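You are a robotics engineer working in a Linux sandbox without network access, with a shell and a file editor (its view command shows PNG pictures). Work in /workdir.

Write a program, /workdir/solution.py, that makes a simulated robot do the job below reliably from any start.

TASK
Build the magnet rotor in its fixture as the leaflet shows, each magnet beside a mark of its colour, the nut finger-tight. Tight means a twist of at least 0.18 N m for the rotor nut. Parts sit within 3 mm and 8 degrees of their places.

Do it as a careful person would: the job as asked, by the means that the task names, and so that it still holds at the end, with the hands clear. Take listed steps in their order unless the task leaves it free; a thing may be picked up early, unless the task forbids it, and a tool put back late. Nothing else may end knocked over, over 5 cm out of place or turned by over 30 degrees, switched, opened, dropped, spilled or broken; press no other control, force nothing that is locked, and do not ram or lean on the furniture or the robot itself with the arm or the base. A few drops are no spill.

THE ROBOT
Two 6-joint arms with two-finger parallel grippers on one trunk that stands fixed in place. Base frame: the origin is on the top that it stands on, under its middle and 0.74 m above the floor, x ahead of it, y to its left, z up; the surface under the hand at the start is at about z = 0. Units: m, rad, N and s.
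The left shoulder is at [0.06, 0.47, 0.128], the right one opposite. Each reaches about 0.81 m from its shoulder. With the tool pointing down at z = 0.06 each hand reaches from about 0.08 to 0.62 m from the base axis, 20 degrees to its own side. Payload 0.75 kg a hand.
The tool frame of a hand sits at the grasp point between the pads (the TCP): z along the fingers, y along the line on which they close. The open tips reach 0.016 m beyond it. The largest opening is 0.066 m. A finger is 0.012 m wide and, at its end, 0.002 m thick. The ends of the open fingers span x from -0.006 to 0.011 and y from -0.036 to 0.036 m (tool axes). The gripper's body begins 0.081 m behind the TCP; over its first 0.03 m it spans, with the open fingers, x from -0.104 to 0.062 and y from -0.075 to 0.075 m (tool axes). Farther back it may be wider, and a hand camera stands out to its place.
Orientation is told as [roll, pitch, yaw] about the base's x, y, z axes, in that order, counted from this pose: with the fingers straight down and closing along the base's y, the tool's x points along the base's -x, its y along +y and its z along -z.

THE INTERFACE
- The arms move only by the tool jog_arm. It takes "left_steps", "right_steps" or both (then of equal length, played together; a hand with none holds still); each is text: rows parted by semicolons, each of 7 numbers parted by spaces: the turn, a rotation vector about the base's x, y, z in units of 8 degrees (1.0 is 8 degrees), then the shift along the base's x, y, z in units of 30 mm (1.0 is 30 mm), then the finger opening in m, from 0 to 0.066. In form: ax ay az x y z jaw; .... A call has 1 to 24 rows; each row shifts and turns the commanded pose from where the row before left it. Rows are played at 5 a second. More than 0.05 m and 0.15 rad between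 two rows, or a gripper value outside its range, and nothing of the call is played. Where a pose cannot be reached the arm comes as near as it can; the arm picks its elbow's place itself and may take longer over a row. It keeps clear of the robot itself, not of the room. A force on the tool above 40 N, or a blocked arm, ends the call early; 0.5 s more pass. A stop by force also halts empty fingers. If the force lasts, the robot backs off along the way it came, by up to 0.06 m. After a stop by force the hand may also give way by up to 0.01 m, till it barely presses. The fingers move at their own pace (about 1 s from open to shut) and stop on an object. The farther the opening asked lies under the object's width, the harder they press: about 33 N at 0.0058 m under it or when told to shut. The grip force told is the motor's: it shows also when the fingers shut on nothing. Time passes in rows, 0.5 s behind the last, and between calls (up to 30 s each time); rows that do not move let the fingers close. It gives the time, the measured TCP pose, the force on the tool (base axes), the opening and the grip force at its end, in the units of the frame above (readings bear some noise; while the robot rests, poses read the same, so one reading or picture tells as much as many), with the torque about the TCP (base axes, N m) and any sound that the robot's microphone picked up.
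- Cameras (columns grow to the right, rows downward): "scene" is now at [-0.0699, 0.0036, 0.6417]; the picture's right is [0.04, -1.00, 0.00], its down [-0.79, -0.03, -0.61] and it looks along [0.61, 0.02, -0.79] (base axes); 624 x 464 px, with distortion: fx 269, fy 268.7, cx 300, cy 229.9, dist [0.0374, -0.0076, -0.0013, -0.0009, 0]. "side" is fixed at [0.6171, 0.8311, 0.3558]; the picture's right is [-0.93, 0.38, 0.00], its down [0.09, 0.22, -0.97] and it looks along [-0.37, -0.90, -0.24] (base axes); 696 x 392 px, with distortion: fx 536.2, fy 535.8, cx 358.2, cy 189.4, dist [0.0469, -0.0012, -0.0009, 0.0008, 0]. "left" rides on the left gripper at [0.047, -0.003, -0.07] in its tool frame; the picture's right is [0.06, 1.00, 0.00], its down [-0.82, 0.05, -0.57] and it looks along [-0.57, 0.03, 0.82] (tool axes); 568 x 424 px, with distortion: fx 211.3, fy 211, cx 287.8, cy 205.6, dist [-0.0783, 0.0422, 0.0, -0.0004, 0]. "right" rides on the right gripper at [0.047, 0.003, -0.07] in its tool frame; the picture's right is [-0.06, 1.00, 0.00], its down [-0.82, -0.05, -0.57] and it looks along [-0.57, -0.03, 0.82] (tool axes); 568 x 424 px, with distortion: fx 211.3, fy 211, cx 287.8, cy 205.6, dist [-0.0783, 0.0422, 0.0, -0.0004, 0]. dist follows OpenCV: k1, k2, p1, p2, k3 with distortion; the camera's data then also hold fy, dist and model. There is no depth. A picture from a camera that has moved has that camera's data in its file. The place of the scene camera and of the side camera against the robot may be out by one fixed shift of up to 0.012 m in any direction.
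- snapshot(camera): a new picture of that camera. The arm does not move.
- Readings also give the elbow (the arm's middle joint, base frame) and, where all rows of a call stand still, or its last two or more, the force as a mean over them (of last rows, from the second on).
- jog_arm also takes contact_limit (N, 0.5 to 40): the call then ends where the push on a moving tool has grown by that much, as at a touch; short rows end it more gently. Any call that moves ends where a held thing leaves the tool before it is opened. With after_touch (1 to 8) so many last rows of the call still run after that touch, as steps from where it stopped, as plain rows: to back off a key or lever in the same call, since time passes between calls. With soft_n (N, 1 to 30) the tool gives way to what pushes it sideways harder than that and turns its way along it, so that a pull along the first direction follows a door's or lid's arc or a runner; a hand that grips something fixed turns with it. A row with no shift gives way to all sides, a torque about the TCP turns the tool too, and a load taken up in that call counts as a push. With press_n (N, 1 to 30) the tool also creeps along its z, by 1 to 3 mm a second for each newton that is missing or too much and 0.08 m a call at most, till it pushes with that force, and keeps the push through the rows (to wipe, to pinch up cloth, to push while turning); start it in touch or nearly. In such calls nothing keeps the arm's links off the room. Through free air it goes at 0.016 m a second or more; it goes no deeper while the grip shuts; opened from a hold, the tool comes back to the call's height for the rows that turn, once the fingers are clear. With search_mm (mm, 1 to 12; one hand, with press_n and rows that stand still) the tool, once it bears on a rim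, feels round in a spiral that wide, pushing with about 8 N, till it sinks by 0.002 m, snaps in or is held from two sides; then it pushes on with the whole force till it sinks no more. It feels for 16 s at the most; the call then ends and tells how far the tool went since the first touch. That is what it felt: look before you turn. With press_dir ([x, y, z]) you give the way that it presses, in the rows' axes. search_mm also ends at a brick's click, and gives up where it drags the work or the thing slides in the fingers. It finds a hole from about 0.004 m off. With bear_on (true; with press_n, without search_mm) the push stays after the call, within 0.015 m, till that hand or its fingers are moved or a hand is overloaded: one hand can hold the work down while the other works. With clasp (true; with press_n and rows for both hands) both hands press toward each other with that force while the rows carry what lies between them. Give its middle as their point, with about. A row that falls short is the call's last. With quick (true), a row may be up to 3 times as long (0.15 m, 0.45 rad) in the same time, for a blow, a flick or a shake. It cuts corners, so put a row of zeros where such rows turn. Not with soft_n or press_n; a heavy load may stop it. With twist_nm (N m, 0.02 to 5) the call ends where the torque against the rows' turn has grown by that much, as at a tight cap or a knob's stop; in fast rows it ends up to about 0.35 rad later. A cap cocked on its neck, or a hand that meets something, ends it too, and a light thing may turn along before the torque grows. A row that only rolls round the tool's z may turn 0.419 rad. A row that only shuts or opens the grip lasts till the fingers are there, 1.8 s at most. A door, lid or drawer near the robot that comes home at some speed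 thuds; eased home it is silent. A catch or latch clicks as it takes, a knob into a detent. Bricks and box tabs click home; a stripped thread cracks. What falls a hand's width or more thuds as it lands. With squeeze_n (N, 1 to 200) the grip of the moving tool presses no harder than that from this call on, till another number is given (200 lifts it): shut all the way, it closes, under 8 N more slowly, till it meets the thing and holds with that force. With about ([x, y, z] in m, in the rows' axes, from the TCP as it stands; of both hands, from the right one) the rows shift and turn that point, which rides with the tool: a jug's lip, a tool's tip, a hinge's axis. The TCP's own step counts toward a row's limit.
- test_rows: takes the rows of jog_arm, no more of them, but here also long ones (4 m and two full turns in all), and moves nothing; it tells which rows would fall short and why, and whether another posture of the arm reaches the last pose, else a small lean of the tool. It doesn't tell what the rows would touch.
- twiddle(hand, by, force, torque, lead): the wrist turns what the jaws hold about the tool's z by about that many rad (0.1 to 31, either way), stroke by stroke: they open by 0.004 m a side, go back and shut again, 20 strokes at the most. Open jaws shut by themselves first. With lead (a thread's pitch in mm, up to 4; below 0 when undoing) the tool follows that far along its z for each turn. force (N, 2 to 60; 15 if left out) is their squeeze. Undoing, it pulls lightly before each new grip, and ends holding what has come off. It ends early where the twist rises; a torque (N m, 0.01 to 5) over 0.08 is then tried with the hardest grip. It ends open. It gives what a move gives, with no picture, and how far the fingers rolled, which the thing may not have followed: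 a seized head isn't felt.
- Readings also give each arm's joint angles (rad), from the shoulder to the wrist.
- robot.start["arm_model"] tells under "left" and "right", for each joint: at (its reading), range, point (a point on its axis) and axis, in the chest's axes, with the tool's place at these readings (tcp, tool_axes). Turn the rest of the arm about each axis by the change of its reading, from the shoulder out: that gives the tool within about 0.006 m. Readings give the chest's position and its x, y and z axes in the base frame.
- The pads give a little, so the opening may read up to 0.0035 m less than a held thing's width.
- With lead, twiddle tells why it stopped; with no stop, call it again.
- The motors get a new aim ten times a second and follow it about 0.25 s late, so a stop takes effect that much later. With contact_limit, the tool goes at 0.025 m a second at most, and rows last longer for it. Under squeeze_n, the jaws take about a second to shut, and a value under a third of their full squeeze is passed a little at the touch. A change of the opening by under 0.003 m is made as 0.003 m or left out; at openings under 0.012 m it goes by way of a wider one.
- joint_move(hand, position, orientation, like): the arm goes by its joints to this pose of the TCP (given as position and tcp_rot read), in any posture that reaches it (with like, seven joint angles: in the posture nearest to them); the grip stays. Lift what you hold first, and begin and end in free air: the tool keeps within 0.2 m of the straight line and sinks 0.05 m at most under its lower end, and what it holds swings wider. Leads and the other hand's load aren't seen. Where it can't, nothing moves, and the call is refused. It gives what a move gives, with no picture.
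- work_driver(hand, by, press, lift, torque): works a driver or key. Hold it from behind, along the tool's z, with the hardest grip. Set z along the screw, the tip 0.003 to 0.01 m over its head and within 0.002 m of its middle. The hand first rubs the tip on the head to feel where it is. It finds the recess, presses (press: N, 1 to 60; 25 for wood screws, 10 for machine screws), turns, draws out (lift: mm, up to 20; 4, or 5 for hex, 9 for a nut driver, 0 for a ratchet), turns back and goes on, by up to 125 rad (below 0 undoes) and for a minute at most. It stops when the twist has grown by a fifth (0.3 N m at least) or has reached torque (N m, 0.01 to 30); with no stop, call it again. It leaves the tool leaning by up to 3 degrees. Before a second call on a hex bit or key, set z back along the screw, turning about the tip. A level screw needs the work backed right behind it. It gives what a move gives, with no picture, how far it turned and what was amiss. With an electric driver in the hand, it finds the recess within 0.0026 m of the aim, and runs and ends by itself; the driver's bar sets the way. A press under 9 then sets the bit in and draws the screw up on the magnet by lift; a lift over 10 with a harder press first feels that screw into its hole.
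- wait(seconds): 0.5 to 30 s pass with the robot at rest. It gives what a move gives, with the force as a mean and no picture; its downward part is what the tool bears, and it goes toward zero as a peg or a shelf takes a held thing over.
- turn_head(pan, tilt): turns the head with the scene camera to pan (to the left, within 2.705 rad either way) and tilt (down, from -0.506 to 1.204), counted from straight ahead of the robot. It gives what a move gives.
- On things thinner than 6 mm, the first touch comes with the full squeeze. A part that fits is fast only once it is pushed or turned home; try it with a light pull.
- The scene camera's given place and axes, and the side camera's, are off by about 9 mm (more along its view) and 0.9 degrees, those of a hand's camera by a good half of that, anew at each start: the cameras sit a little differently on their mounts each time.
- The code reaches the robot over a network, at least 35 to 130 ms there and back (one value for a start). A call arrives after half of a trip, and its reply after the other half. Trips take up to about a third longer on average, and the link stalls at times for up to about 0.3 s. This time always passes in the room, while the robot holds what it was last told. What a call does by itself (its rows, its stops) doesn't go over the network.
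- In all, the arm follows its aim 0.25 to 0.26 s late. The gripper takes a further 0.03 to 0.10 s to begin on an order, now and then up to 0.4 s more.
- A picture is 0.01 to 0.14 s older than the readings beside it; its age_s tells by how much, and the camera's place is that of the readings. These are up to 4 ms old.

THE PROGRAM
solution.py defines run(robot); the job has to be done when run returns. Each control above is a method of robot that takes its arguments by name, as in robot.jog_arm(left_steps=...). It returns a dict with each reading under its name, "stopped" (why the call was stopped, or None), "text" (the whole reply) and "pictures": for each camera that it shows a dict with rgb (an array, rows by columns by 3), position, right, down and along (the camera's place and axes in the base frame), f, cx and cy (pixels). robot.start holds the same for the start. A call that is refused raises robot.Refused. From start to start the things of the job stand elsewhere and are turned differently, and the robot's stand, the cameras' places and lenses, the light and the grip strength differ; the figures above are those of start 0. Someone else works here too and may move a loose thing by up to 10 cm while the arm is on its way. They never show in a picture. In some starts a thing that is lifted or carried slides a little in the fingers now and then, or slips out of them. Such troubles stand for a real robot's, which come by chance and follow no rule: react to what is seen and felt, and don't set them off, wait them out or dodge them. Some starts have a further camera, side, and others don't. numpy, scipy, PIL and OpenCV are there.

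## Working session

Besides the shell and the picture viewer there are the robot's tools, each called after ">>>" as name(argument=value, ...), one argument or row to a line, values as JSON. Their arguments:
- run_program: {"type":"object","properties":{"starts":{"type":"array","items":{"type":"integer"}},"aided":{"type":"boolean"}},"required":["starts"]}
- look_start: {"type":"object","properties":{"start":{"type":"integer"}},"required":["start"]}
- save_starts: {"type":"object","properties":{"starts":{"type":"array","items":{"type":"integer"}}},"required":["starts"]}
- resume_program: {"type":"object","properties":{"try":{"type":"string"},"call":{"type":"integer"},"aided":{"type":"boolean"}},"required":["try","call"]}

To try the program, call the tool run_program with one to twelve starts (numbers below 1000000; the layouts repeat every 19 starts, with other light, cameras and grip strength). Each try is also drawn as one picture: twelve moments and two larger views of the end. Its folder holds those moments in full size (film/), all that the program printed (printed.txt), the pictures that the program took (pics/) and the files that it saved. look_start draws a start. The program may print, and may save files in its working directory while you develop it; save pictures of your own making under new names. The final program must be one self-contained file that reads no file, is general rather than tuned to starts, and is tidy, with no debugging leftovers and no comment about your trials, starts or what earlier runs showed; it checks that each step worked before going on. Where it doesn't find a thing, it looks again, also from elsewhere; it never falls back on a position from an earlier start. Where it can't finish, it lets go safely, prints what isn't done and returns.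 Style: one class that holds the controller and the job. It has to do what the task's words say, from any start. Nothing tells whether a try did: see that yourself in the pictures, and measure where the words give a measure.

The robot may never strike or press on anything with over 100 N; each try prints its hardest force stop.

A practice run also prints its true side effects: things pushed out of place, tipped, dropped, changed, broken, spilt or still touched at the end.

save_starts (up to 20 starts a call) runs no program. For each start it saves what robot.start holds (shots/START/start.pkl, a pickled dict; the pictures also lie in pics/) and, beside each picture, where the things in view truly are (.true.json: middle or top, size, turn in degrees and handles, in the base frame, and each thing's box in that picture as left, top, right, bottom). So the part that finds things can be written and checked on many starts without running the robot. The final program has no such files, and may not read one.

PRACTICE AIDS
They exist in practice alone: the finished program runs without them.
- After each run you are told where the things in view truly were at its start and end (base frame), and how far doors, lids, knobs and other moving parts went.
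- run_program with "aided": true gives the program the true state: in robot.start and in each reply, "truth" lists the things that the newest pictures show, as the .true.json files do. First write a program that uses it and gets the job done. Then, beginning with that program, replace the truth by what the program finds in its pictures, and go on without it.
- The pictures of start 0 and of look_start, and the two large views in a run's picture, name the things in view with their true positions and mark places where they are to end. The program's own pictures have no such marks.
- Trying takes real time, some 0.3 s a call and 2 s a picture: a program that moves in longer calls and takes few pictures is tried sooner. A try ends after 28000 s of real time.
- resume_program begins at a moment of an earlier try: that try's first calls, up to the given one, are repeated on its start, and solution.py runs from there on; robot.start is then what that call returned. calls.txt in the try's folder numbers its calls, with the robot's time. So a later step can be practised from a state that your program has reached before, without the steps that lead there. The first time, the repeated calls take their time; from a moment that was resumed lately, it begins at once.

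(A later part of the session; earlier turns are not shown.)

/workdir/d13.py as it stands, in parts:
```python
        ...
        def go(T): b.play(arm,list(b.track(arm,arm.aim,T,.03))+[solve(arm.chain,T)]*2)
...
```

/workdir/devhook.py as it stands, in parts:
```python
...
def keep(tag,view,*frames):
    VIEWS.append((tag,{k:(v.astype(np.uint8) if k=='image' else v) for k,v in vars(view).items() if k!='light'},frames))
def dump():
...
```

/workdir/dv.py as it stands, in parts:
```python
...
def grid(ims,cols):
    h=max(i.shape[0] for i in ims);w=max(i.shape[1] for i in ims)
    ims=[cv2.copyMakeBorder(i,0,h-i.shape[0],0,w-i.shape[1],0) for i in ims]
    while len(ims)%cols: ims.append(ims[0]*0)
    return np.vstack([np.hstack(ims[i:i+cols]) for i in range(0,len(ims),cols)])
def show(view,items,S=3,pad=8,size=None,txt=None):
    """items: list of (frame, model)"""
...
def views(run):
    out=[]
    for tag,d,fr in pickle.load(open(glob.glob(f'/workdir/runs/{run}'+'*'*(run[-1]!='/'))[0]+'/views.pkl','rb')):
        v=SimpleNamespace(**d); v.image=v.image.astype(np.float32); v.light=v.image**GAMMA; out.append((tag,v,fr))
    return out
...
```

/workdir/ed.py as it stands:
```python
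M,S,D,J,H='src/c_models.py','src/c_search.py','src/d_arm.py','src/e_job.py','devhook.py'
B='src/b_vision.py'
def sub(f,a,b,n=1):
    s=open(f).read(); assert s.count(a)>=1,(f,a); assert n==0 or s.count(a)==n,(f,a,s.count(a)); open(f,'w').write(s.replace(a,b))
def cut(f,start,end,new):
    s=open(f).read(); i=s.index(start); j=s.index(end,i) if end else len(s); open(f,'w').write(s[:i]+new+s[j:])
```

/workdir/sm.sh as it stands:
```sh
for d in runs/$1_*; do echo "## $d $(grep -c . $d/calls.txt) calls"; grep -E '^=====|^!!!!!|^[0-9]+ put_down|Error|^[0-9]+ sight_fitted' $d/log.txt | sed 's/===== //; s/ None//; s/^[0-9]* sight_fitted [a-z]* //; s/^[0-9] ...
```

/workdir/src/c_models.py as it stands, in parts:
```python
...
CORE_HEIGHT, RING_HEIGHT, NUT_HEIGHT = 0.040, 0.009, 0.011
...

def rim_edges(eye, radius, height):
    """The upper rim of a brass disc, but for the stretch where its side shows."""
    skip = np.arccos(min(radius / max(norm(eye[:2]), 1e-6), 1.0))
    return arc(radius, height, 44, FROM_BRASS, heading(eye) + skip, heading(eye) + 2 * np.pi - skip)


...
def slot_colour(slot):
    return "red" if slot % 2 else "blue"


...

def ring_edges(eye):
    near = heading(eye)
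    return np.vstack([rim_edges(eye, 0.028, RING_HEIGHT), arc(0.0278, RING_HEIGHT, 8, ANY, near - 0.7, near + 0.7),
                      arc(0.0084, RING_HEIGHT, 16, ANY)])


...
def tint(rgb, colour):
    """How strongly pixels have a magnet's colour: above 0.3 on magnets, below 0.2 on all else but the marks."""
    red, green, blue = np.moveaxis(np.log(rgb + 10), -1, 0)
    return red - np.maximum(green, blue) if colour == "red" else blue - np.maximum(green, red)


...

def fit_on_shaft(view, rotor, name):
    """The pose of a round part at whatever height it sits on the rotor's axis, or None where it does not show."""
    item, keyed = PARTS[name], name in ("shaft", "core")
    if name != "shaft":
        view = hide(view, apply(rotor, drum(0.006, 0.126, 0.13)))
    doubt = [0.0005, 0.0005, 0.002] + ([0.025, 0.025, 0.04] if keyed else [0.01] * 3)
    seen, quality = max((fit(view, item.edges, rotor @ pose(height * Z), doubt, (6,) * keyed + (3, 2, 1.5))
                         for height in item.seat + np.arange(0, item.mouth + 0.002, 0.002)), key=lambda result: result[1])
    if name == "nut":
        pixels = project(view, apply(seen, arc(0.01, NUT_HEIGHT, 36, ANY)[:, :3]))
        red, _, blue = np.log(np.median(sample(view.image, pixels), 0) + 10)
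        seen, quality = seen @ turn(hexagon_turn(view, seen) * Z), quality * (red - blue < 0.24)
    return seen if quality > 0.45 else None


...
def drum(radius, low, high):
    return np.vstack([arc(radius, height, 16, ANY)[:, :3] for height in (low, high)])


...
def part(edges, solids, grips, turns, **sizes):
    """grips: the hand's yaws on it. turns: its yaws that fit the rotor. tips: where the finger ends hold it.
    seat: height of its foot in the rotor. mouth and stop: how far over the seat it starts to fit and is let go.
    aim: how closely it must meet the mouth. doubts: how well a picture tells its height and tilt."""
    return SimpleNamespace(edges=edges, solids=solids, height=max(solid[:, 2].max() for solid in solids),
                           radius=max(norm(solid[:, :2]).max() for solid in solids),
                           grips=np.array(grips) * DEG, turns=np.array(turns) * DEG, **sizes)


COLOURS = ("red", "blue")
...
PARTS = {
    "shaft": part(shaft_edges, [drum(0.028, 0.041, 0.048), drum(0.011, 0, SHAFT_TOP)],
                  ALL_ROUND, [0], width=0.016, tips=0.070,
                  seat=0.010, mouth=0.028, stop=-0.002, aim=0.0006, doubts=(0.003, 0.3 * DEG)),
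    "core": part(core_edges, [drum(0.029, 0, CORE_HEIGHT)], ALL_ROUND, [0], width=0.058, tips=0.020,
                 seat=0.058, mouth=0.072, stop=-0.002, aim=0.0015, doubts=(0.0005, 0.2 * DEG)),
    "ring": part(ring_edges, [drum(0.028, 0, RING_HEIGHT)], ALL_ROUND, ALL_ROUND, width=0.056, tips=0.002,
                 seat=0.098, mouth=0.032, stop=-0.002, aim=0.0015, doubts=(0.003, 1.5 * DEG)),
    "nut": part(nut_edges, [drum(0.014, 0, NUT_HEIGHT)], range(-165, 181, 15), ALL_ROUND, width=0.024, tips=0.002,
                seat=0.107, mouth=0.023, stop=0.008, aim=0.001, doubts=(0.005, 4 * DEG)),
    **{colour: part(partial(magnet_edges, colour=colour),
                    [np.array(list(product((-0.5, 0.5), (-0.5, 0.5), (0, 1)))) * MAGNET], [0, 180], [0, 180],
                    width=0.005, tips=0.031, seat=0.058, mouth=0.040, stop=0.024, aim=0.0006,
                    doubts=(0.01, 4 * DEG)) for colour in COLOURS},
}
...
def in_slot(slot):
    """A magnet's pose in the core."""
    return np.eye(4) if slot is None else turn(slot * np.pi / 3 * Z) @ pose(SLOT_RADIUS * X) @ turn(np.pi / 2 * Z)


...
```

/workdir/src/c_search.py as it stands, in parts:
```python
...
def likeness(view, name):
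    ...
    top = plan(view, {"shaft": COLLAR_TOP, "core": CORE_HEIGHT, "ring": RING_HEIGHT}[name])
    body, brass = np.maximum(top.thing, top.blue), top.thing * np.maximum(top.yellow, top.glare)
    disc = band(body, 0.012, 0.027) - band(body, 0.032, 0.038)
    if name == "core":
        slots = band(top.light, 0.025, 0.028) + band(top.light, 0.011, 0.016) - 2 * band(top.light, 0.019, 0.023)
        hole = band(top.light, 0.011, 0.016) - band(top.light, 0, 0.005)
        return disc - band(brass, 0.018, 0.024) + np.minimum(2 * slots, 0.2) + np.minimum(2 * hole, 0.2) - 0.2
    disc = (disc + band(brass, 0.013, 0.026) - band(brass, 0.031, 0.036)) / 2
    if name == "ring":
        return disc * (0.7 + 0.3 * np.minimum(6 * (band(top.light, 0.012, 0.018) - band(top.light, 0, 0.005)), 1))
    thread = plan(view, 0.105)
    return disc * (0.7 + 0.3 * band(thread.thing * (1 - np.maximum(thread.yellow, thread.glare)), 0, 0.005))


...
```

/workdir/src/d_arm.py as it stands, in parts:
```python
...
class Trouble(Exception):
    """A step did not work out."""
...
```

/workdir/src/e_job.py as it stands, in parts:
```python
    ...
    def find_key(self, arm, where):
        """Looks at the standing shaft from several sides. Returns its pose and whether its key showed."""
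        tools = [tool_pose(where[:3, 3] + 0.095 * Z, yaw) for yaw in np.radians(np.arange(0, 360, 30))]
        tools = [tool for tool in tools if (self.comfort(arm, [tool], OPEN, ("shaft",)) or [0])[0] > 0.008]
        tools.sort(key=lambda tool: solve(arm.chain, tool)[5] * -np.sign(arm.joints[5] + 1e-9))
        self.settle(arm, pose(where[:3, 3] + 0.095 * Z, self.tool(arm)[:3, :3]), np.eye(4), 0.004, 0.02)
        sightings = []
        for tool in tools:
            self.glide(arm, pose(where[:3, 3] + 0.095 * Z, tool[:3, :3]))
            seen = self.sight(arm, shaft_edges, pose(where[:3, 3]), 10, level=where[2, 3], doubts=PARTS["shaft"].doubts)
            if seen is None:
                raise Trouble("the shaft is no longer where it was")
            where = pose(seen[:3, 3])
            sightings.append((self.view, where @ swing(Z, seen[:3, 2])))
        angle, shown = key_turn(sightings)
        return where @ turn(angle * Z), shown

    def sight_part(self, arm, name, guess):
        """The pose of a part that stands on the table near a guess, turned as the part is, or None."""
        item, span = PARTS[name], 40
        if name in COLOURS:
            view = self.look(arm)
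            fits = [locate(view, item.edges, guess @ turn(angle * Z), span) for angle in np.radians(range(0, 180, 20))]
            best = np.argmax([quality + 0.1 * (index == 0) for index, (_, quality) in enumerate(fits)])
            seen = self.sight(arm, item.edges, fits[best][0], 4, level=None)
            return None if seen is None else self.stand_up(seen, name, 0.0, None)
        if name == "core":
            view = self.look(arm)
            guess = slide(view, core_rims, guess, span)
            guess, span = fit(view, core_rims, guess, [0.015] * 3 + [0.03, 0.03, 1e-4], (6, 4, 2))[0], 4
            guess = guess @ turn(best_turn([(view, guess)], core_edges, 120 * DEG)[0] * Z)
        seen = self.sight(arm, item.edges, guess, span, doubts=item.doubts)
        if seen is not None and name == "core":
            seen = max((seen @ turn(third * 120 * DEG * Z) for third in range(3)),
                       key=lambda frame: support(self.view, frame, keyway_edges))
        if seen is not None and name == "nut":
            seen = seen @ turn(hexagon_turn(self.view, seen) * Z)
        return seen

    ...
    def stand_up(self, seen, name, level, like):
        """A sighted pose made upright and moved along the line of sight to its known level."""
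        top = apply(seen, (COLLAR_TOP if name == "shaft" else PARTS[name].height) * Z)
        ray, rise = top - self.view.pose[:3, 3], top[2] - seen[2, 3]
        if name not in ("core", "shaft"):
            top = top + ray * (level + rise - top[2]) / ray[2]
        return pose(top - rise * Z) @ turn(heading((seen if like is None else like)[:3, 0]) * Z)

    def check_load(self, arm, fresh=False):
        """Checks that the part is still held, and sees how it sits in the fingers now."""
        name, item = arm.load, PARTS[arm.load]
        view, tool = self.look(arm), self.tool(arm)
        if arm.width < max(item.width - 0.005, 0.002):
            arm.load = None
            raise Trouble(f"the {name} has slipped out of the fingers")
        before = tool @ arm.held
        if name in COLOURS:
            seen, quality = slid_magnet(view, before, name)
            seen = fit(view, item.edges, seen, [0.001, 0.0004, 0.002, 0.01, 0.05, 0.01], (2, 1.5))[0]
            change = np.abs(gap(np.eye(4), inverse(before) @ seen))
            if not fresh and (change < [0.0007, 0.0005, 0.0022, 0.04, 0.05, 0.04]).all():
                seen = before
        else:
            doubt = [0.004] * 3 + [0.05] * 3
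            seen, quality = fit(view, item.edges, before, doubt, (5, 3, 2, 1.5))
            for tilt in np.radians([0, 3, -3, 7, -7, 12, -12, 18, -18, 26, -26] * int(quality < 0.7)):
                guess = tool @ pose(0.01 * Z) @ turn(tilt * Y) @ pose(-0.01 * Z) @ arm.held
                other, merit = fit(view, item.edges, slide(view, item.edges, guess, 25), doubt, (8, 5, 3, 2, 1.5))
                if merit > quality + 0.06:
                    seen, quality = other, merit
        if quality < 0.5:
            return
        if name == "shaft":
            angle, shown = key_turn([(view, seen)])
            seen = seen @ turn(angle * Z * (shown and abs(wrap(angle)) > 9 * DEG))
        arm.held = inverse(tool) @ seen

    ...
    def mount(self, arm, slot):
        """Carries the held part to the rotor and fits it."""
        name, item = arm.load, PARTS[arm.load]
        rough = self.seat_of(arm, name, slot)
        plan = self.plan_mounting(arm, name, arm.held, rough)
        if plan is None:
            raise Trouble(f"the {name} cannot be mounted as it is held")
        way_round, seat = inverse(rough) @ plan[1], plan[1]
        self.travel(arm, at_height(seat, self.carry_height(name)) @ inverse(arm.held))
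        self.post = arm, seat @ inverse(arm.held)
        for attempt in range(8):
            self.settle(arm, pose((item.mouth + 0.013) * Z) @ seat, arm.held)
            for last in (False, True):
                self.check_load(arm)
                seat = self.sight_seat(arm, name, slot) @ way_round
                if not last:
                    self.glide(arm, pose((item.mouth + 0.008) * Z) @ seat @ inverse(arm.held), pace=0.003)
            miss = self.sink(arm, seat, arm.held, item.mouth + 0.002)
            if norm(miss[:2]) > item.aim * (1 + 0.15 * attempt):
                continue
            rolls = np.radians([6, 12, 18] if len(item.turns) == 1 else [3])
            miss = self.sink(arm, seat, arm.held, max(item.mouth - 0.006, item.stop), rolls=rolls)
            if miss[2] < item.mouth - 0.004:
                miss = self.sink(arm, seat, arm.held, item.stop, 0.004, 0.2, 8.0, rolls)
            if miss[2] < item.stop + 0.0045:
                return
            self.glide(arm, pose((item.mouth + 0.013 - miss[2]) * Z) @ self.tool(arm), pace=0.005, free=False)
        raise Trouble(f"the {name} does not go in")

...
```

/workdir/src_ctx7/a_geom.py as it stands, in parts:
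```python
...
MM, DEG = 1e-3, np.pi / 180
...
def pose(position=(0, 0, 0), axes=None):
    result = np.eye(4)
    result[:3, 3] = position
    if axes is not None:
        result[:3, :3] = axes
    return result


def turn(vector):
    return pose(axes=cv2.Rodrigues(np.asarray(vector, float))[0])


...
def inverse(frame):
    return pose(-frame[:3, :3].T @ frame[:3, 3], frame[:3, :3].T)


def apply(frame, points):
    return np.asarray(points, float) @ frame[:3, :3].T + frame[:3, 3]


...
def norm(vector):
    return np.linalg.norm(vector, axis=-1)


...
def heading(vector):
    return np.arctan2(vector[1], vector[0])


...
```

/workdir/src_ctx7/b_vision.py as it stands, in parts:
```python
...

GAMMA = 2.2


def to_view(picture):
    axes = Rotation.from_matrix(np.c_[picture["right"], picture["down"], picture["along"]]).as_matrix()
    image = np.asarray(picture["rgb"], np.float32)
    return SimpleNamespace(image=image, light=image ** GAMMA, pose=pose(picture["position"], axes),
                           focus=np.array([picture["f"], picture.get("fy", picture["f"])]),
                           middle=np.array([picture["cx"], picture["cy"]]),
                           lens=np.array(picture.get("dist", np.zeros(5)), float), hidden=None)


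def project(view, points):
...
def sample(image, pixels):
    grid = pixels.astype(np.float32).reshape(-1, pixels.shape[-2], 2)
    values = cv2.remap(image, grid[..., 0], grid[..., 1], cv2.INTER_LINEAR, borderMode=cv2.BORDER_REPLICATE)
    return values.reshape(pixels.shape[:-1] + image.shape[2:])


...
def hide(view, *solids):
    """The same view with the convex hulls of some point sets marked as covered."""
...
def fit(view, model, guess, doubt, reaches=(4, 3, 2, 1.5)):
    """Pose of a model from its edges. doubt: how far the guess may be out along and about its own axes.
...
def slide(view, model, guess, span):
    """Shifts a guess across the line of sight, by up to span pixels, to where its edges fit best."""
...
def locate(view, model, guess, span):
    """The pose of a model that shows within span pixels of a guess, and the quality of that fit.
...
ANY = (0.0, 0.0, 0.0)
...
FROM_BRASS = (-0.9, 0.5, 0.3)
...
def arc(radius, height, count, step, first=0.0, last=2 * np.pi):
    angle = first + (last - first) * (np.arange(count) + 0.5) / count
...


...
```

```bash
cd /workdir && python - <<'E'
from ed import *
sub(M,'''def rim_edges(eye, radius, height):''','''def rim_edges(eye, radius, height, step=FROM_BRASS):''')
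sub(M,'''arc(radius, height, 44, FROM_BRASS, heading''','''arc(radius, height, 44, step, heading''')
sub(M,'''def ring_edges(eye):
    near = heading(eye)
    return np.vstack([rim_edges(eye, 0.028, RING_HEIGHT), arc(0.0278, RING_HEIGHT, 8, ANY, near - 0.7, near + 0.7),
                      arc(0.0084, RING_HEIGHT, 16, ANY)])''','''def ring_edges(eye):
    near = heading(eye)
    return np.vstack([rim_edges(eye, 0.028, RING_HEIGHT, ANY), arc(0.0084, RING_HEIGHT, 16, ANY),
                      arc(0.0278, RING_HEIGHT, 8, ANY, near - 0.7, near + 0.7)])''')
E
cat > t30.py <<'E'
from dv import *
import os
def brass(eye):
    near=heading(eye); return np.vstack([rim_edges(eye,.028,RING_HEIGHT),arc(.0084,RING_HEIGHT,16,ANY),arc(.0278,RING_HEIGHT,8,ANY,near-.7,near+.7)])
rng=np.random.default_rng(0)
for r in sorted(glob.glob('runs/032_*')+glob.glob('runs/035_*')):
    V=views(os.path.basename(r)+'/'); L=[]
    for i,(t,v,fr) in enumerate(V):
        if t=='ring_edges':
            g=pose([*(fr[0][:2,3]+rng.normal(0,.003,2)),0.]); res=[]
            for m in (brass,ring_edges):
                s,q=locate(v,m,g,40 if fr[2][2,3]>.1 else 10); d=(s[:3,3]-g[:3,3]*0-fr[0][:3,3]*[1,1,0])*1e3; res.append(f'{q*100:.0f}({norm(d[:2]):.1f},{d[2]:.1f},{np.degrees(np.arccos(s[2,2])):.1f})')
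            L.append('/'.join(res))
    print(r[9:],' '.join(L))
E
python t30.py
```

```text
start19 81(0.2,1.2,1.3)/99(0.7,-3.6,0.4) 81(0.0,-1.6,1.3)/84(0.6,-2.8,0.6) 87(0.0,-1.5,0.1)/79(0.5,-2.3,1.3) 91(0.0,0.3,1.1)/91(0.4,-2.5,0.5) 91(0.0,-0.4,0.2)/90(0.3,-0.9,1.1) 82(0.0,-0.7,0.8)/91(0.1,-0.9,1.2)
start20 93(0.0,-1.6,1.5)/88(0.3,-1.5,2.6) 82(0.0,0.6,2.3)/90(0.3,-0.2,1.6) 82(0.0,0.1,1.7)/90(0.2,-0.3,1.0)
start23 90(0.0,-0.1,0.5)/91(0.2,-0.3,0.9) 88(0.0,-0.1,1.1)/90(0.1,-0.1,0.8) 88(0.0,0.0,0.7)/84(0.2,0.2,0.8) 93(0.0,0.4,1.1)/90(0.3,-0.7,0.4) 96(0.0,-0.2,2.1)/93(0.1,-0.4,2.1) 97(0.0,-0.1,1.0)/91(0.2,0.1,0.5)
start26 99(0.0,0.6,0.8)/100(0.8,-3.2,0.4) 81(0.0,-2.0,1.4)/87(0.3,-2.3,1.3) 88(0.0,-1.5,1.7)/87(0.2,-1.7,1.7)
start29 88(0.0,-1.1,0.3)/88(0.1,-0.9,0.7) 85(0.0,-0.2,1.5)/90(0.1,-0.3,1.3) 85(0.0,-0.2,1.1)/93(0.3,-0.7,1.6)
start30 94(0.0,-0.1,0.5)/94(0.1,-0.5,0.5) 99(0.0,0.1,0.1)/99(0.1,-0.0,0.2) 88(0.0,0.4,0.1)/90(0.2,0.2,0.8)
start31 100(0.1,-1.9,0.2)/100(0.1,-2.3,0.8) 81(0.0,0.6,1.5)/81(0.0,0.6,1.7) 85(0.0,0.1,1.6)/85(0.0,0.1,1.7)
start32 97(0.0,-1.0,0.3)/96(0.2,-1.3,0.5) 85(0.0,-0.3,0.8)/94(0.2,-0.7,2.0) 88(0.0,-0.2,0.6)/90(0.4,-0.7,1.9)
start33 100(0.0,-0.8,0.3)/100(0.2,-0.8,0.4) 88(0.0,0.0,2.5)/88(0.1,-0.2,2.5) 91(0.0,-0.2,2.3)/91(0.1,-0.3,2.1) 84(0.0,-0.3,0.3)/84(0.1,0.3,0.2) 87(0.0,0.4,0.8)/85(0.1,0.4,1.0) 87(0.0,0.2,0.6)/87(0.0,0.4,0.6)
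start35 96(0.0,0.1,0.9)/99(0.4,-1.5,0.2) 84(0.0,-0.3,1.2)/82(0.4,-0.7,1.4) 87(0.0,-0.4,1.2)/88(0.3,-0.6,1.5) 91(0.0,-0.0,0.1)/91(0.1,-0.5,0.3) 81(0.0,-0.6,1.7)/82(0.0,-0.6,1.8) 91(0.0,-0.3,1.9)/90(0.0,-0.4,1.9)
start36 96(0.0,-0.2,0.9)/97(0.2,-1.6,0.9) 78(0.0,0.2,0.6)/82(0.4,-0.5,1.2) 79(0.0,0.2,1.5)/88(0.3,-0.4,1.8)
start37 97(0.0,-0.5,0.4)/96(0.0,-0.2,0.4) 0(2.6,0.0,0.0)/21(10.0,4.0,1.2) 99(0.0,0.5,0.3)/99(0.3,-0.5,0.3) 87(0.0,-0.2,0.9)/88(0.1,-0.1,0.6) 88(0.0,-0.1,0.9)/81(0.1,-0.0,0.9) 81(0.1,0.7,0.6)/97(0.9,-5.6,0.6) 85(0.0,-3.8,0.3)/84(0.1,-3.7,1.4) 78(0.0,-2.1,1.2)/82(0.3,-2.5,0.8)
```

```bash
cd /workdir && python - <<'E'
from ed import *
sub(M,'''def ring_edges(eye):
    near = heading(eye)
    return np.vstack([rim_edges(eye, 0.028, RING_HEIGHT, ANY), ''','''def ring_edges(eye, step=FROM_BRASS):
    near = heading(eye)
    return np.vstack([rim_edges(eye, 0.028, RING_HEIGHT, step), ''')
sub(M,'''def fit_on_shaft(view, rotor, name):''','''def shows_magnet(view, magnet, colour):
    pixels = project(view, apply(magnet, MM * np.array([[(x, 0, z) for x in (-5, 0, 5) for z in (26, 31, 36)]])))
    return np.median(tint(sample(view.image, pixels), colour)) > 0.15


def slid_part(view, tool, held, name):
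    """Where a round part has slid and swivelled to between the fingers, and the quality of that fit."""
    model = partial(ring_edges, step=ANY) if name == "ring" else PARTS[name].edges
    doubt = [0.004] * 3 + [0.05] * 3
    if name in ("ring", "nut"):
        held = pose(held[:3, 3] * [1, 0, 1]) @ turn(np.arctan2(held[0, 2], held[2, 2]) * Y)
        doubt = [0.004, 0.0001, 0.004, 0.002, 0.05, 0.002]
    seen, quality = fit(view, model, tool @ held, doubt, (5, 3, 2, 1.5))
    for tilt in np.radians([0, 3, -3, 7, -7, 12, -12, 18, -18, 26, -26] * int(quality < 0.7)):
        guess = slide(view, model, tool @ pose(0.01 * Z) @ turn(tilt * Y) @ pose(-0.01 * Z) @ held, 25)
        other, merit = fit(view, model, guess, doubt, (8, 5, 3, 2, 1.5))
        if merit > quality + 0.06:
            seen, quality = other, merit
    return seen, quality


def fit_on_shaft(view, rotor, name):''')
cut(J,'''            doubt = [0.004] * 3 + [0.05] * 3
''','''        if quality < 0.5:
            return''','''            seen, quality = slid_part(view, tool, arm.held, name)
''')
sub(M,'''    return seen if quality > 0.45 else None
''','''    if name == "ring":
        face = np.array([arc(radius, RING_HEIGHT, 36, ANY)[:, :3] for radius in (0.014, 0.018, 0.022)])
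        quality *= np.mean(tint(sample(view.image, project(view, apply(seen, face))), "blue") > 0.25) < 0.03
    return seen if quality > (0.6 if name == "core" else 0.45) else None
''')
sub(J,'''            if seen is None:
                raise Trouble(f"the {name} is no longer where it was")
            if name == "nut":''','''            if seen is None or (name in COLOURS and not shows_magnet(self.view, seen, name)):
                raise Trouble(f"the {name} is no longer where it was")
            if name == "nut":''')
sub(J,'''            return None if seen is None else self.stand_up(seen, name, 0.0, None)''','''            found = seen is not None and shows_magnet(self.view, seen, name)
            return self.stand_up(seen, name, 0.0, None) if found else None''')
sub(J,"if miss[2] < item.stop + 0.0045:","if miss[2] < item.enough:")
sub(M,"mouth and stop: how far over the seat it starts to fit and is let go.\n    aim: how closely it must meet the mouth. doubts: how well a picture tells its height and tilt.",
"mouth, enough, stop: how far over the seat it starts to fit, may be\n    let go, and is let go at the latest. aim: how closely it must meet the mouth. doubts: how well a picture tells\n    its height and tilt.")
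sub(M,"mouth=0.028, stop=-0.002,","mouth=0.028, enough=0.006, stop=-0.002,")
sub(M,"mouth=0.072, stop=-0.002,","mouth=0.072, enough=0.006, stop=-0.002,")
sub(M,"mouth=0.032, stop=-0.002,","mouth=0.032, enough=0.008, stop=-0.002,")
sub(M,"mouth=0.023, stop=0.008,","mouth=0.023, enough=0.015, stop=0.008,")
sub(M,"mouth=0.040, stop=0.024, aim=0.0006,\n                    doubts","mouth=0.040, enough=0.0285, stop=0.024,\n                    aim=0.0006, doubts")
E
cat > t31.py <<'E'
from dv import *
import os,re
mg=[]
for r in sorted(glob.glob('runs/032_*')+glob.glob('runs/035_*')):
    V=views(os.path.basename(r)+'/'); L=[]
    for i,(t,v,fr) in enumerate(V):
        if t.startswith('magnet_edges'):
            c='red' if 'red' in t else 'blue'
            px=project(v,apply(fr[0],MM*np.array([[(x,0,z) for x in (-5,0,5) for z in (26,31,36)]])))
            mg.append((round(float(np.median(tint(sample(v.image,px),c))),2),r[9:],i,c))
    log=open(r+'/log.txt').read().split('\n'); last=None; step=None
    for l in log:
        m=re.match(r'\d+ sight #(\d+)',l)
        if m: last=int(m[1])
        m=re.match(r'\d+ sight_fitted (\w+) h (\S+)',l)
        if m and m[1] in('shaft','core','ring','blue'):
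            t,v,fr=V[last]; nxt={'shaft':'core','blue':'ring','ring':'nut'}.get(m[1]); 
            rotor=fr[0] if m[1]!='blue' else fr[0]@pose(-.058*Z)
            def f(n):
                s=fit_on_shaft(v,rotor,n); return 'no' if s is None else f'{((inverse(rotor)@s)[2,3]-PARTS[n].seat)*1e3:.1f}'
            if m[1]!='blue': L.append(f'{m[1]}={f(m[1])}')
            if nxt: L.append(f'!{nxt}={f(nxt)}')
    print(r[9:],' '.join(L))
mg.sort(); print(len(mg),mg[:16])
E
python t31.py
```

```text
start19 shaft=1.1 !core=no core=-0.2 !ring=no !ring=no !ring=no ring=-0.5 !nut=no
start20 shaft=-0.6 !core=no core=-0.8 !ring=no !ring=no !ring=no ring=-1.5 !nut=no
start23 shaft=1.0 !core=no core=0.2 !ring=no !ring=no !ring=no ring=-1.2 !nut=no
start26 shaft=-0.3 !core=no core=-0.8 !ring=no !ring=no !ring=no ring=-1.9 !nut=no
start29 shaft=-2.5 !core=no core=-2.0 !ring=no !ring=no !ring=no ring=-2.1 !nut=no
start30 shaft=0.3 !core=no core=-0.7 !ring=no !ring=no !ring=no ring=-2.2 !nut=no
start31 shaft=1.9 !core=no core=2.2 !ring=no !ring=no !ring=no ring=1.9 !nut=no
start32 shaft=-0.6 !core=no core=-1.2 !ring=no !ring=no !ring=no ring=-2.1 !nut=no
start33 shaft=-0.8 !core=no core=-1.2 !ring=no !ring=no !ring=no ring=-2.5 !nut=no
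start35 shaft=-0.1 !core=no core=-1.1 !ring=no !ring=no !ring=no ring=-1.2 !nut=no
start36 shaft=-0.3 !core=no core=0.2 !ring=no !ring=no !ring=no ring=-0.3 !nut=-0.1
start37 shaft=1.2 !core=no core=-0.1 !ring=no !ring=no !ring=no ring=no !nut=7.1 ring=no !nut=2.4 ring=no !nut=1.2 ring=no !nut=12.2 ring=no !nut=9.9
205 [(-0.42, 'start37', 102, 'blue'), (-0.37, 'start37', 99, 'blue'), (-0.37, 'start37', 103, 'blue'), (-0.36, 'start37', 100, 'blue'), (0.07, 'start31', 64, 'red'), (0.07, 'start31', 67, 'red'), (0.08, 'start31', 66, 'red'), (0.22, 'start37', 74, 'blue'), (0.24, 'start37', 75, 'blue'), (0.25, 'start37', 83, 'blue'), (0.31, 'start31', 87, 'blue'), (0.31, 'start31', 105, 'blue'), (0.33, 'start37', 84, 'blue'), (0.36, 'start31', 127, 'blue'), (0.36, 'start36', 85, 'blue'), (0.38, 'start23', 95, 'blue')]
```

```bash
cd /workdir && cat > t32.py <<'E'
from dv import *
ims=[]
for r,idx in (('035_start31',(64,66,67,87)),('035_start37',(74,99,102))):
    V=views(r)
    for i in idx:
        t,v,fr=V[i]; c='red' if 'red' in t else 'blue'
        ims.append(show(v,[(fr[0],PARTS[c].edges)],3,40,300,f'{i} {t[12:]}'))
V=views('035_start36'); import re
for l in open('runs/035_start36/log.txt'):
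    m=re.match(r'\d+ sight #(\d+)',l)
    if m: last=int(m[1])
    if 'sight_fitted ring' in l: break
t,v,fr=V[last]; s=fit_on_shaft(v,fr[0],'nut'); ims.append(show(v,[(s,nut_edges)],3,40,300,'false nut'))
print(fit(v,nut_edges,s,[1e-4]*3+[1e-3]*3,(1.5,))[1])
cv2.imwrite('v/a.png',grid(ims,4))
E
python t32.py; cat t17.py
```

```text
0.3875
from dv import *
import re,collections
R=collections.defaultdict(list); ims=[]
def on_rotor(view,rotor,name):
    item=PARTS[name]; view,seat=hide(view,apply(rotor,drum(0.006,0.126,0.13))),rotor@pose(item.seat*Z)
    doubt,reaches=([0.0005,0.0005,0.002]+[0.01]*3,(3,2,1.5))
    seen,q=max((fit(view,item.edges,seat@pose(h*Z),doubt,reaches) for h in np.arange(0,item.mouth+.002,.002)),key=lambda r:r[1])
    def col(fr,r,h):
        px=project(view,apply(fr,arc(r,h,36,ANY)[:,:3])); ok=in_sight(view,px); return np.log(np.median(sample(view.image,px)[ok],0)+10)
    a,b=col(seen,.010,NUT_HEIGHT),col(seat,.021,0)
    ims.append(show(view,[(seen,item.edges)],3,25,190,f'{q:.2f}'))
    return q,(inverse(seat)@seen)[2,3]*1e3,a[0]-a[2],b[0]-b[2]
for run in sorted(glob.glob('runs/023_*')+glob.glob('runs/030_*')):
    V=views(run[5:]+'/'); L=open(run+'/log.txt').read()
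    post=re.findall(r'sight #(\d+) . rotor_edges\S+ q[\d.]+ \[.*\n(?:\d+ sight_on_rotor (\w+)|!!!!! the (shaft))',L)
    nuts=[int(i) for i,n,_ in post if n=='nut']
    for i,n,n2 in post:
        n=n or n2; i=int(i); t,v,fr=V[i]
        if n=='nut' and i in(nuts[0],nuts[-1]): R['nut+'].append(on_rotor(v,fr[0],n))
        if n=='ring': R['nut-'].append(on_rotor(v,fr[0],'nut'))
for k,r in sorted(R.items()): print(k,' '.join(f'{q:.2f}/{h:.1f}/{a:.2f}/{b:.2f}' for q,h,a,b in r))
cv2.imwrite('v/a.png',grid(ims,6))
```

View /workdir/v/a.png

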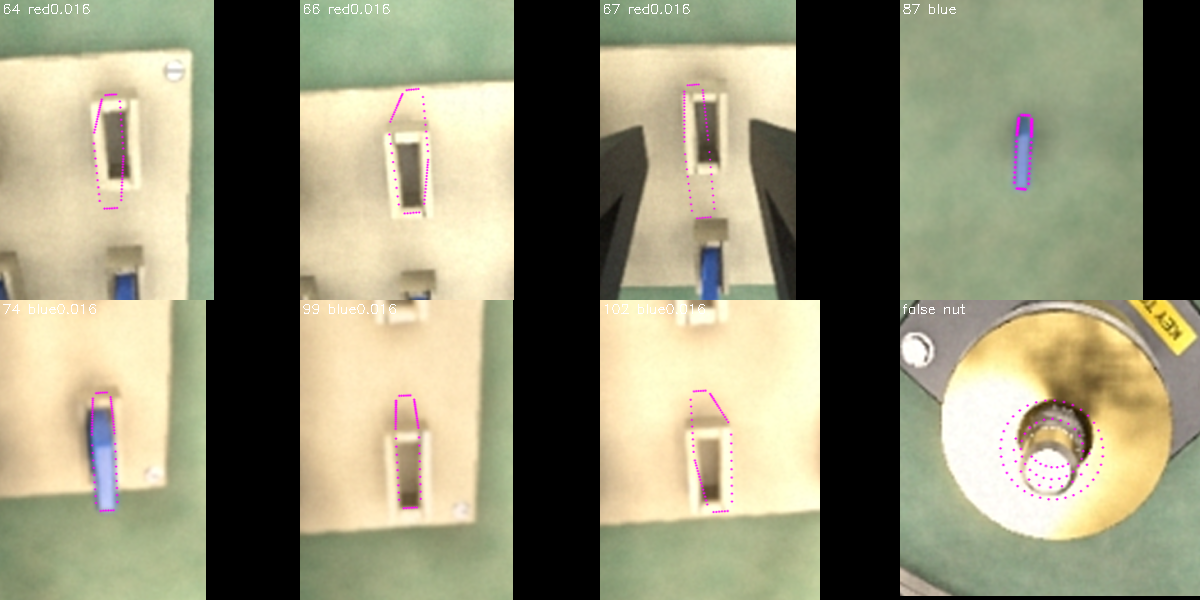

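```bash
cd /workdir && sh sm.sh 035 | tail -2 | cut -c1-900; cat > t33.py <<'E'
from dv import *
import os,re
order=(1,3,5,0,2,4)
for r in sorted(glob.glob('runs/032_*')+glob.glob('runs/035_*')):
    V=views(os.path.basename(r)+'/'); R={}
    last=None
    for l in open(r+'/log.txt'):
        m=re.match(r'\d+ sight #(\d+)',l)
        if m: last=int(m[1])
        m=re.match(r'\d+ sight_fitted (red|blue|core) h (\S+)',l)
        if m and m[1]!='core' and m[2]!='NONE':
            t,v,fr=V[last]; n=int(t[10:])+1
            for k,slot in enumerate(order):
                c=slot_colour(slot); ends=MM*np.array([[(e+x,y,40) for x in(-1,0,1) for y in(-1,0,1)] for e in(-6,6)])
                rgb=sample(v.image,project(v,apply(fr[0]@in_slot(slot),ends)))
                val=tint(np.median(rgb,1),c).min()
                if k==n-1 or k>=n: R.setdefault((c,k<n),[]).append(val)
    mg={'red':[],'blue':[]}
    for i,(t,v,fr) in enumerate(V):
        if t.startswith('magnet_edges'):
            c='red' if 'red' in t else 'blue'
            px=project(v,apply(fr[0],MM*np.array([[(x,0,z) for x in (-5,0,5) for z in (26,31,36)]])))
            mg[c].append(float(np.median(tint(sample(v.image,px),c))))
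    print(r[9:],' '.join(f'{c}{"+" if f else "-"} {min(x):.2f}..{max(x):.2f}' for (c,f),x in sorted(R.items())),'| tray',*[f'{c} {min(y for y in x if y>.1):.2f}' for c,x in mg.items()])
E
python t33.py
```

```text
shaft [0] h1.2;core [2] h-0.1;red 1 [4];put_down h2.0;red 3 [6] h0.0;red 5 [8] h2.0;blue 0 [10] h2.0;blue 2 [12] h-2.0;blue 4 [14];!!!!! the right arm row 3: the held thing left the tool [fetch];blue 4 [15];!!!!! the fingers did not close on the blue [fetch, pick_magnet, grasp];blue 4 [16];!!!!! the fingers did not close on the blue [fetch, pick_magnet, grasp];blue 4 [17];blue 4 [18] h-2.0;ring [19];!!!!! the ring is no longer where it was [fetch, pick_loose, close_in];ring [20];!!!!! the ring does not go in [mount];ring [21];put_down hNONE hNONE hNONE;!!!!! the ring does not go in [mount];ring [22];put_down hNONE h-3.7;nut [23];put_down;!!!!! the right arm row 4: the held thing left the tool [mount];nut [24] h19.3 h17.9 h15.4 h17.2 h16.7 h14.1 h17.0 h15.0 h16.7;!!!!! the nut does not run down [tighten];nut [25] h17.1;!!!!! the fingers did not close on the nut [regrip, grasp];nut [26] h1

start19 blue- -0.68..-0.27 blue+ 0.33..0.44 red- 0.06..0.15 red+ 0.77..1.02 | tray red 0.52 blue 0.39
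start20 blue- -0.37..0.03 blue+ 0.49..0.60 red- -0.23..-0.04 red+ 0.78..0.97 | tray red 0.71 blue 0.47
start23 blue- -0.70..-0.28 blue+ 0.40..0.44 red- 0.00..0.15 red+ 0.90..1.15 | tray red 0.92 blue 0.38
start26 blue- -0.58..-0.12 blue+ 0.43..0.49 red- -0.01..0.08 red+ 0.77..0.92 | tray red 0.57 blue 0.44
start29 blue- -0.37..0.01 blue+ 0.53..0.56 red- -0.20..0.02 red+ 0.77..1.15 | tray red 0.78 blue 0.46
start30 blue- -0.56..-0.09 blue+ 0.47..0.53 red- 0.04..0.12 red+ 0.81..1.04 | tray red 0.64 blue 0.42
start31 blue- -0.69..-0.36 blue+ 0.33..0.42 red- 0.08..0.16 red+ 0.79..1.03 | tray red 0.73 blue 0.31
start32 blue- -0.47..-0.02 blue+ 0.49..0.56 red- 0.00..0.09 red+ 0.82..1.08 | tray red 0.63 blue 0.44
start33 blue- -0.43..-0.07 blue+ 0.45..0.57 red- -0.06..0.00 red+ 0.74..0.94 | tray red 0.82 blue 0.45
start35 blue- -0.59..-0.02 blue+ 0.48..0.55 red- -0.04..0.09 red+ 0.70..0.97 | tray red 0.67 blue 0.43
start36 blue- -0.56..-0.13 blue+ 0.41..0.51 red- 0.03..0.11 red+ 0.76..1.00 | tray red 0.56 blue 0.36
start37 blue- -0.73..-0.31 blue+ 0.29..0.38 red- 0.07..0.21 red+ 0.52..1.08 | tray red 0.55 blue 0.22
```

```bash
cd /workdir && cat > t34.py <<'E'
from dv import *
import os,re
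def probe(view,rotor):
    item=PARTS['nut']; view=hide(view,apply(rotor,drum(0.006,0.126,0.13)))
    seen,q=max((fit(view,item.edges,rotor@pose(h*Z),[.0005,.0005,.002]+[.01]*3,(3,2,1.5)) for h in item.seat+np.arange(0,item.mouth+.002,.002)),key=lambda r:r[1])
    rgb=np.log(sample(view.image,project(view,apply(seen,arc(.01,NUT_HEIGHT,36,ANY)[:,:3])))+10)
    w=rgb[:,0]-rgb[:,2]; y=rgb[:,1]-rgb[:,2]
    qo=fit(view,lambda e:arc(.01144,NUT_HEIGHT,36,ANY),seen,[1e-4]*3+[1e-3]*3,(1.5,))[1]
    return q,qo,np.median(w),np.percentile(w,75),np.median(y)
for r in sorted(glob.glob('runs/032_*')+glob.glob('runs/035_*')):
    V=views(os.path.basename(r)+'/'); pos=[]; neg=[]
    for l in open(r+'/log.txt'):
        m=re.match(r'\d+ sight #(\d+)',l)
        if m: last=int(m[1])
        m=re.match(r'\d+ sight_fitted (ring|nut) h (\S+)',l)
        if m and m[2]!='NONE': (pos if m[1]=='nut' else neg).append(last)
    P=np.array([probe(V[i][1],V[i][2][0]) for i in pos[:3]+pos[-3:]]); N=np.array([probe(V[i][1],V[i][2][0]) for i in neg])
    print(r[9:],'pos',P.min(0).round(2),P.max(0).round(2),'neg',N[0].round(2))
E
python t34.py
```

```text
start19 pos [0.67 0.75 0.1  0.12 0.07] [0.83 1.   0.13 0.16 0.09] neg [0.39 0.35 0.24 0.31 0.16]
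start20 pos [0.66 0.46 0.04 0.05 0.04] [0.83 0.97 0.1  0.16 0.07] neg [0.4  0.26 0.65 0.65 0.5 ]
start23 pos [0.63 0.54 0.15 0.16 0.1 ] [0.81 0.97 0.18 0.19 0.11] neg [0.4  0.41 0.63 0.69 0.46]
start26 pos [0.64 0.67 0.07 0.08 0.03] [0.78 0.89 0.09 0.1  0.05] neg [0.42 0.23 0.54 0.61 0.41]
start29 pos [ 0.69  0.86 -0.17 -0.17 -0.06] [ 0.82  0.97 -0.14 -0.13 -0.04] neg [0.35 0.31 0.54 0.63 0.42]
start30 pos [ 0.68  0.78  0.01  0.02 -0.  ] [0.87 0.9  0.05 0.06 0.04] neg [0.38 0.3  0.41 0.6  0.34]
start31 pos [0.48 0.43 0.18 0.18 0.1 ] [0.71 0.78 0.2  0.22 0.11] neg [0.46 0.3  0.56 0.74 0.42]
start32 pos [ 0.62  0.48 -0.01 -0.01 -0.01] [0.81 0.91 0.01 0.02 0.01] neg [0.41 0.36 0.5  0.52 0.4 ]
start33 pos [ 0.68  0.7  -0.04 -0.03  0.  ] [ 0.88  0.94 -0.02  0.01  0.02] neg [0.49 0.56 0.45 0.53 0.39]
start35 pos [0.67 0.85 0.01 0.01 0.01] [0.8  0.96 0.03 0.04 0.02] neg [0.53 0.41 0.31 0.51 0.26]
start36 pos [0.62 0.72 0.04 0.05 0.03] [0.8  0.92 0.09 0.1  0.06] neg [0.47 0.36 0.16 0.34 0.11]
start37 pos [0.49 0.44 0.09 0.11 0.06] [0.62 0.67 0.17 0.2  0.12] neg [0.58 0.44 0.16 0.26 0.08]
```

```bash
cd /workdir && cat > t35.py <<'E'
from dv import *
import os,re
def chroma(image):
    red,green,blue=np.log(image[::4,::4].reshape(-1,3).T+10.)
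    t=(green-red>.06)&(green-blue>.0)&(green>4.3)&(green<5.5)
    return np.median((red-green)[t]),np.median((blue-green)[t]),np.median(green[t]),t.mean()
for r in sorted(glob.glob('runs/032_*')+glob.glob('runs/035_*')):
    V=views(os.path.basename(r)+'/'); C={'l':[],'r':[]}; nut=None
    for l in open(r+'/log.txt'):
        m=re.match(r'\d+ sight #(\d+) (.)',l)
        if m: C[m[2]].append(chroma(V[int(m[1])][1].image)); side=m[2]
        if 'sight_fitted nut' in l: nut=side
    print(r[9:],nut,*[f'{k}: {np.median(c,0)[:3].round(2)} sd {np.std(c,0)[:2].round(3)} minshare {np.min(c,0)[3]:.2f} r-b {np.median(c,0)[0]-np.median(c,0)[1]:.2f}' for k,c in C.items() if c])
E
python t35.py
```

```text
start19 r l: [-0.13 -0.19  5.33] sd [0.002 0.002] minshare 0.44 r-b 0.05 r: [-0.12 -0.21  5.19] sd [0.005 0.002] minshare 0.25 r-b 0.09
start20 l l: [-0.14 -0.24  5.2 ] sd [0.007 0.013] minshare 0.37 r-b 0.10 r: [-0.29 -0.14  5.15] sd [0.008 0.017] minshare 0.37 r-b -0.15
start23 r l: [-0.19 -0.19  5.12] sd [0.011 0.005] minshare 0.34 r-b 0.01 r: [-0.11 -0.25  5.09] sd [0.008 0.007] minshare 0.26 r-b 0.14
start26 r l: [-0.15 -0.15  5.2 ] sd [0.005 0.002] minshare 0.39 r-b 0.00 r: [-0.14 -0.15  5.16] sd [0.007 0.003] minshare 0.37 r-b 0.02
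start29 r l: [-0.15 -0.23  5.04] sd [0.002 0.006] minshare 0.33 r-b 0.08 r: [-0.26 -0.13  5.18] sd [0.006 0.018] minshare 0.30 r-b -0.14
start30 r l: [-0.15 -0.15  5.14] sd [0.012 0.009] minshare 0.26 r-b -0.00 r: [-0.16 -0.13  5.19] sd [0.012 0.007] minshare 0.28 r-b -0.03
start31 l l: [-0.09 -0.22  5.16] sd [0.004 0.003] minshare 0.24 r-b 0.13 r: [-0.15 -0.21  5.26] sd [0.005 0.003] minshare 0.23 r-b 0.05
start32 r l: [-0.2  -0.1   5.06] sd [0.011 0.006] minshare 0.36 r-b -0.10 r: [-0.19 -0.12  4.99] sd [0.011 0.006] minshare 0.28 r-b -0.06
start33 l l: [-0.22 -0.12  5.18] sd [0.006 0.004] minshare 0.32 r-b -0.10 r: [-0.18 -0.16  5.15] sd [0.004 0.001] minshare 0.32 r-b -0.01
start35 r l: [-0.2  -0.12  5.12] sd [0.004 0.002] minshare 0.49 r-b -0.08 r: [-0.18 -0.14  5.22] sd [0.007 0.003] minshare 0.28 r-b -0.04
start36 r l: [-0.13 -0.17  5.17] sd [0.004 0.003] minshare 0.30 r-b 0.05 r: [-0.16 -0.17  5.15] sd [0.007 0.004] minshare 0.22 r-b 0.01
start37 r l: [-0.14 -0.23  5.29] sd [0.003 0.002] minshare 0.33 r-b 0.09 r: [-0.1  -0.26  5.31] sd [0.007 0.003] minshare 0.21 r-b 0.16
```

```bash
cd /workdir && cat t5.py | head -50; python - <<'E'
from ed import *
sub(B,'''def to_view(picture):
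    axes = Rotation.from_matrix(np.c_[picture["right"], picture["down"], picture["along"]]).as_matrix()
    image = np.asarray(picture["rgb"], np.float32)
''','''def balanced(rgb):
    """A picture freed of its colour cast, by the green of the bench top."""
    logs = np.log(np.asarray(rgb, float)[::4, ::4].reshape(-1, 3) + 10)
    hues = logs - logs[:, 1:2]
    bench = (logs.argmax(1) == 1) & (hues.sum(1) < -0.2) & (logs[:, 1] > 4.3)
    cast = np.median(hues[bench], 0) - BENCH_HUE if bench.mean() > 0.03 else np.zeros(3)
    return (rgb * np.exp(-1.06 * np.clip(cast, -0.2, 0.2))).astype(np.float32)


def to_view(picture):
    axes = Rotation.from_matrix(np.c_[picture["right"], picture["down"], picture["along"]]).as_matrix()
    image = balanced(picture["rgb"])
''')
sub(B,"GAMMA = 2.2\n","GAMMA = 2.2\nBENCH_HUE = np.array([-0.18, 0.0, -0.17])\n")
sub('dv.py',"v.image=v.image.astype(np.float32);","v.image=balanced(v.image);")
sub(H,"v.astype(np.uint8) if k=='image'","v.astype(np.float16) if k=='image'")
E
python t33.py; python t34.py
```

```text
from dv import *
import json,sys,time
NM={'collared shaft':'shaft','rotor core':'core','balance ring':'ring','rotor nut':'nut'}
def truth(s):
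    T={}
    for f in glob.glob(f'shots/{s}/pics/*.true.json'):
        for t in json.load(open(f))['things']: T.setdefault(t['name'],{})[tuple(t['centre'])]=t
    R={NM[n]:np.array(list(T[n])[0])*[1,1,0] for n in NM if n in T}
    B=np.array(list(T['blue magnet'])).mean(0)*[1,1,0]; R['fixture']=B+[.009,.21,0]; R['tray']=B-[.026,0,0]; R['leaf']=list(T.get('leaflet',{0:None}).values())[0]; return R
if __name__=='__main__':
  ims=[]
  for s in map(int,sys.argv[1:]):
    R=truth(s); v=to_view(pickle.load(open(f'shots/{s}/start.pkl','rb'))['pictures']['scene']); o=f'{s:3d}'
    F=peaks(likeness(v,'fixture'),1,.3)[0]; Tr=peaks(likeness(v,'tray'),1,.1)[0]; off=F-R['fixture']; R={k:(x+off if k!='leaf' else x) for k,x in R.items()}
    free=(np.abs(CELLS-F)[...,:2]>[.04,.05]).any(-1)&(np.abs(CELLS-Tr)[...,:2]>[.045,.065]).any(-1)&(norm(CELLS)>.05)
    H=leaflet_outline(v); im=np.ascontiguousarray(sample(v.image,project(v,CELLS))[...,::-1].astype(np.uint8))
    if H is not None:
        m=np.zeros(free.shape,np.uint8); hp=((H-CELLS[0,0,:2])/CELL)[:,::-1].round().astype(np.int32); cv2.fillConvexPoly(m,hp,1); free&=m==0; cv2.polylines(im,[hp],True,(255,0,255),2)
    ims.append(cv2.resize(im[::-1,::-1],None,fx=.36,fy=.36,interpolation=cv2.INTER_AREA))
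    R['stand']=F+[-.005,.17,0]; o+=f' tr {np.round((Tr-F)[:2]*1e3)}'
    for n in ('stand','shaft','core','ring','nut'):
        if n not in R: continue
        S=likeness(v,n)*free; near=norm(CELLS-R[n])<.03; p=CELLS[np.unravel_index((S*near).argmax(),S.shape)]
        f=CELLS[np.unravel_index((S*~near).argmax(),S.shape)]; who=min((k for k in R if k!='leaf'),key=lambda k:norm(R[k]-f)); who=who[:2] if norm(R[who]-f)<.05 else '--'
        o+=f' |{n[:2]} {S[near].max():.2f}/{S[~near].max():.2f}{who}{"!" if S[~near].max()>S[near].max() else " "}'+(f'{norm(p-R[n])*1e3:2.0f}' if n!='stand' else str(np.round((p-F)[:2]*1e3)))
    print(o)
  cv2.imwrite('v/a.png',grid(ims,8))
start19 blue- -0.60..-0.19 blue+ 0.36..0.48 red- -0.01..0.10 red+ 0.71..0.96 | tray red 0.45 blue 0.43
start20 blue- -0.46..-0.00 blue+ 0.46..0.57 red- -0.15..0.06 red+ 0.89..1.09 | tray red 0.84 blue 0.45
start23 blue- -0.61..-0.19 blue+ 0.48..0.52 red- -0.06..0.09 red+ 0.83..1.07 | tray red 0.86 blue 0.46
start26 blue- -0.55..-0.10 blue+ 0.41..0.47 red- -0.04..0.05 red+ 0.74..0.87 | tray red 0.55 blue 0.43
start29 blue- -0.45..-0.02 blue+ 0.49..0.52 red- -0.12..0.09 red+ 0.87..1.24 | tray red 0.88 blue 0.43
start30 blue- -0.57..-0.11 blue+ 0.44..0.49 red- 0.02..0.09 red+ 0.78..1.02 | tray red 0.63 blue 0.39
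start31 blue- -0.58..-0.25 blue+ 0.38..0.48 red- -0.02..0.08 red+ 0.69..0.94 | tray red 0.63 blue 0.36
start32 blue- -0.51..-0.04 blue+ 0.44..0.52 red- 0.01..0.11 red+ 0.84..1.08 | tray red 0.66 blue 0.39
start33 blue- -0.50..-0.11 blue+ 0.40..0.52 red- -0.04..0.03 red+ 0.78..0.99 | tray red 0.88 blue 0.41
start35 blue- -0.60..-0.04 blue+ 0.45..0.52 red- -0.02..0.08 red+ 0.69..0.97 | tray red 0.68 blue 0.40
start36 blue- -0.54..-0.12 blue+ 0.41..0.50 red- 0.01..0.08 red+ 0.74..0.98 | tray red 0.54 blue 0.36
start37 blue- -0.57..-0.17 blue+ 0.38..0.47 red- 0.03..0.13 red+ 0.47..0.99 | tray red 0.47 blue 0.31
start19 pos [0.67 0.75 0.   0.02 0.03] [0.83 0.96 0.03 0.06 0.05] neg [0.39 0.44 0.22 0.31 0.23]
start20 pos [ 0.7   0.43 -0.07 -0.06 -0.03] [0.85 1.   0.   0.08 0.01] neg [0.38 0.31 0.53 0.54 0.43]
start23 pos [ 0.63  0.54 -0.    0.01  0.02] [0.8  0.97 0.02 0.04 0.04] neg [0.47 0.41 0.48 0.54 0.39]
start26 pos [0.64 0.67 0.03 0.04 0.04] [0.78 0.94 0.07 0.08 0.07] neg [0.39 0.23 0.51 0.57 0.41]
start29 pos [ 0.71  0.83 -0.06 -0.06 -0.02] [ 0.81  0.94 -0.01 -0.01 -0.  ] neg [0.34 0.28 0.18 0.52 0.16]
start30 pos [0.68 0.78 0.03 0.04 0.04] [0.87 0.9  0.07 0.08 0.07] neg [0.42 0.24 0.41 0.62 0.37]
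start31 pos [0.46 0.39 0.03 0.04 0.05] [0.7  0.75 0.05 0.07 0.07] neg [0.43 0.21 0.41 0.6  0.37]
start32 pos [0.62 0.48 0.03 0.04 0.04] [0.81 0.9  0.06 0.06 0.05] neg [0.44 0.36 0.59 0.61 0.46]
start33 pos [0.68 0.6  0.05 0.06 0.05] [0.9  0.92 0.07 0.09 0.07] neg [0.5  0.56 0.52 0.62 0.44]
start35 pos [0.67 0.85 0.03 0.03 0.04] [0.8  0.96 0.06 0.06 0.05] neg [0.51 0.41 0.34 0.54 0.29]
start36 pos [0.64 0.69 0.02 0.03 0.04] [0.8  0.92 0.07 0.08 0.07] neg [0.44 0.32 0.09 0.28 0.11]
start37 pos [ 0.49  0.44 -0.08 -0.06 -0.02] [0.6  0.64 0.   0.03 0.03] neg [ 0.58  0.47 -0.01  0.08  0.  ]
```

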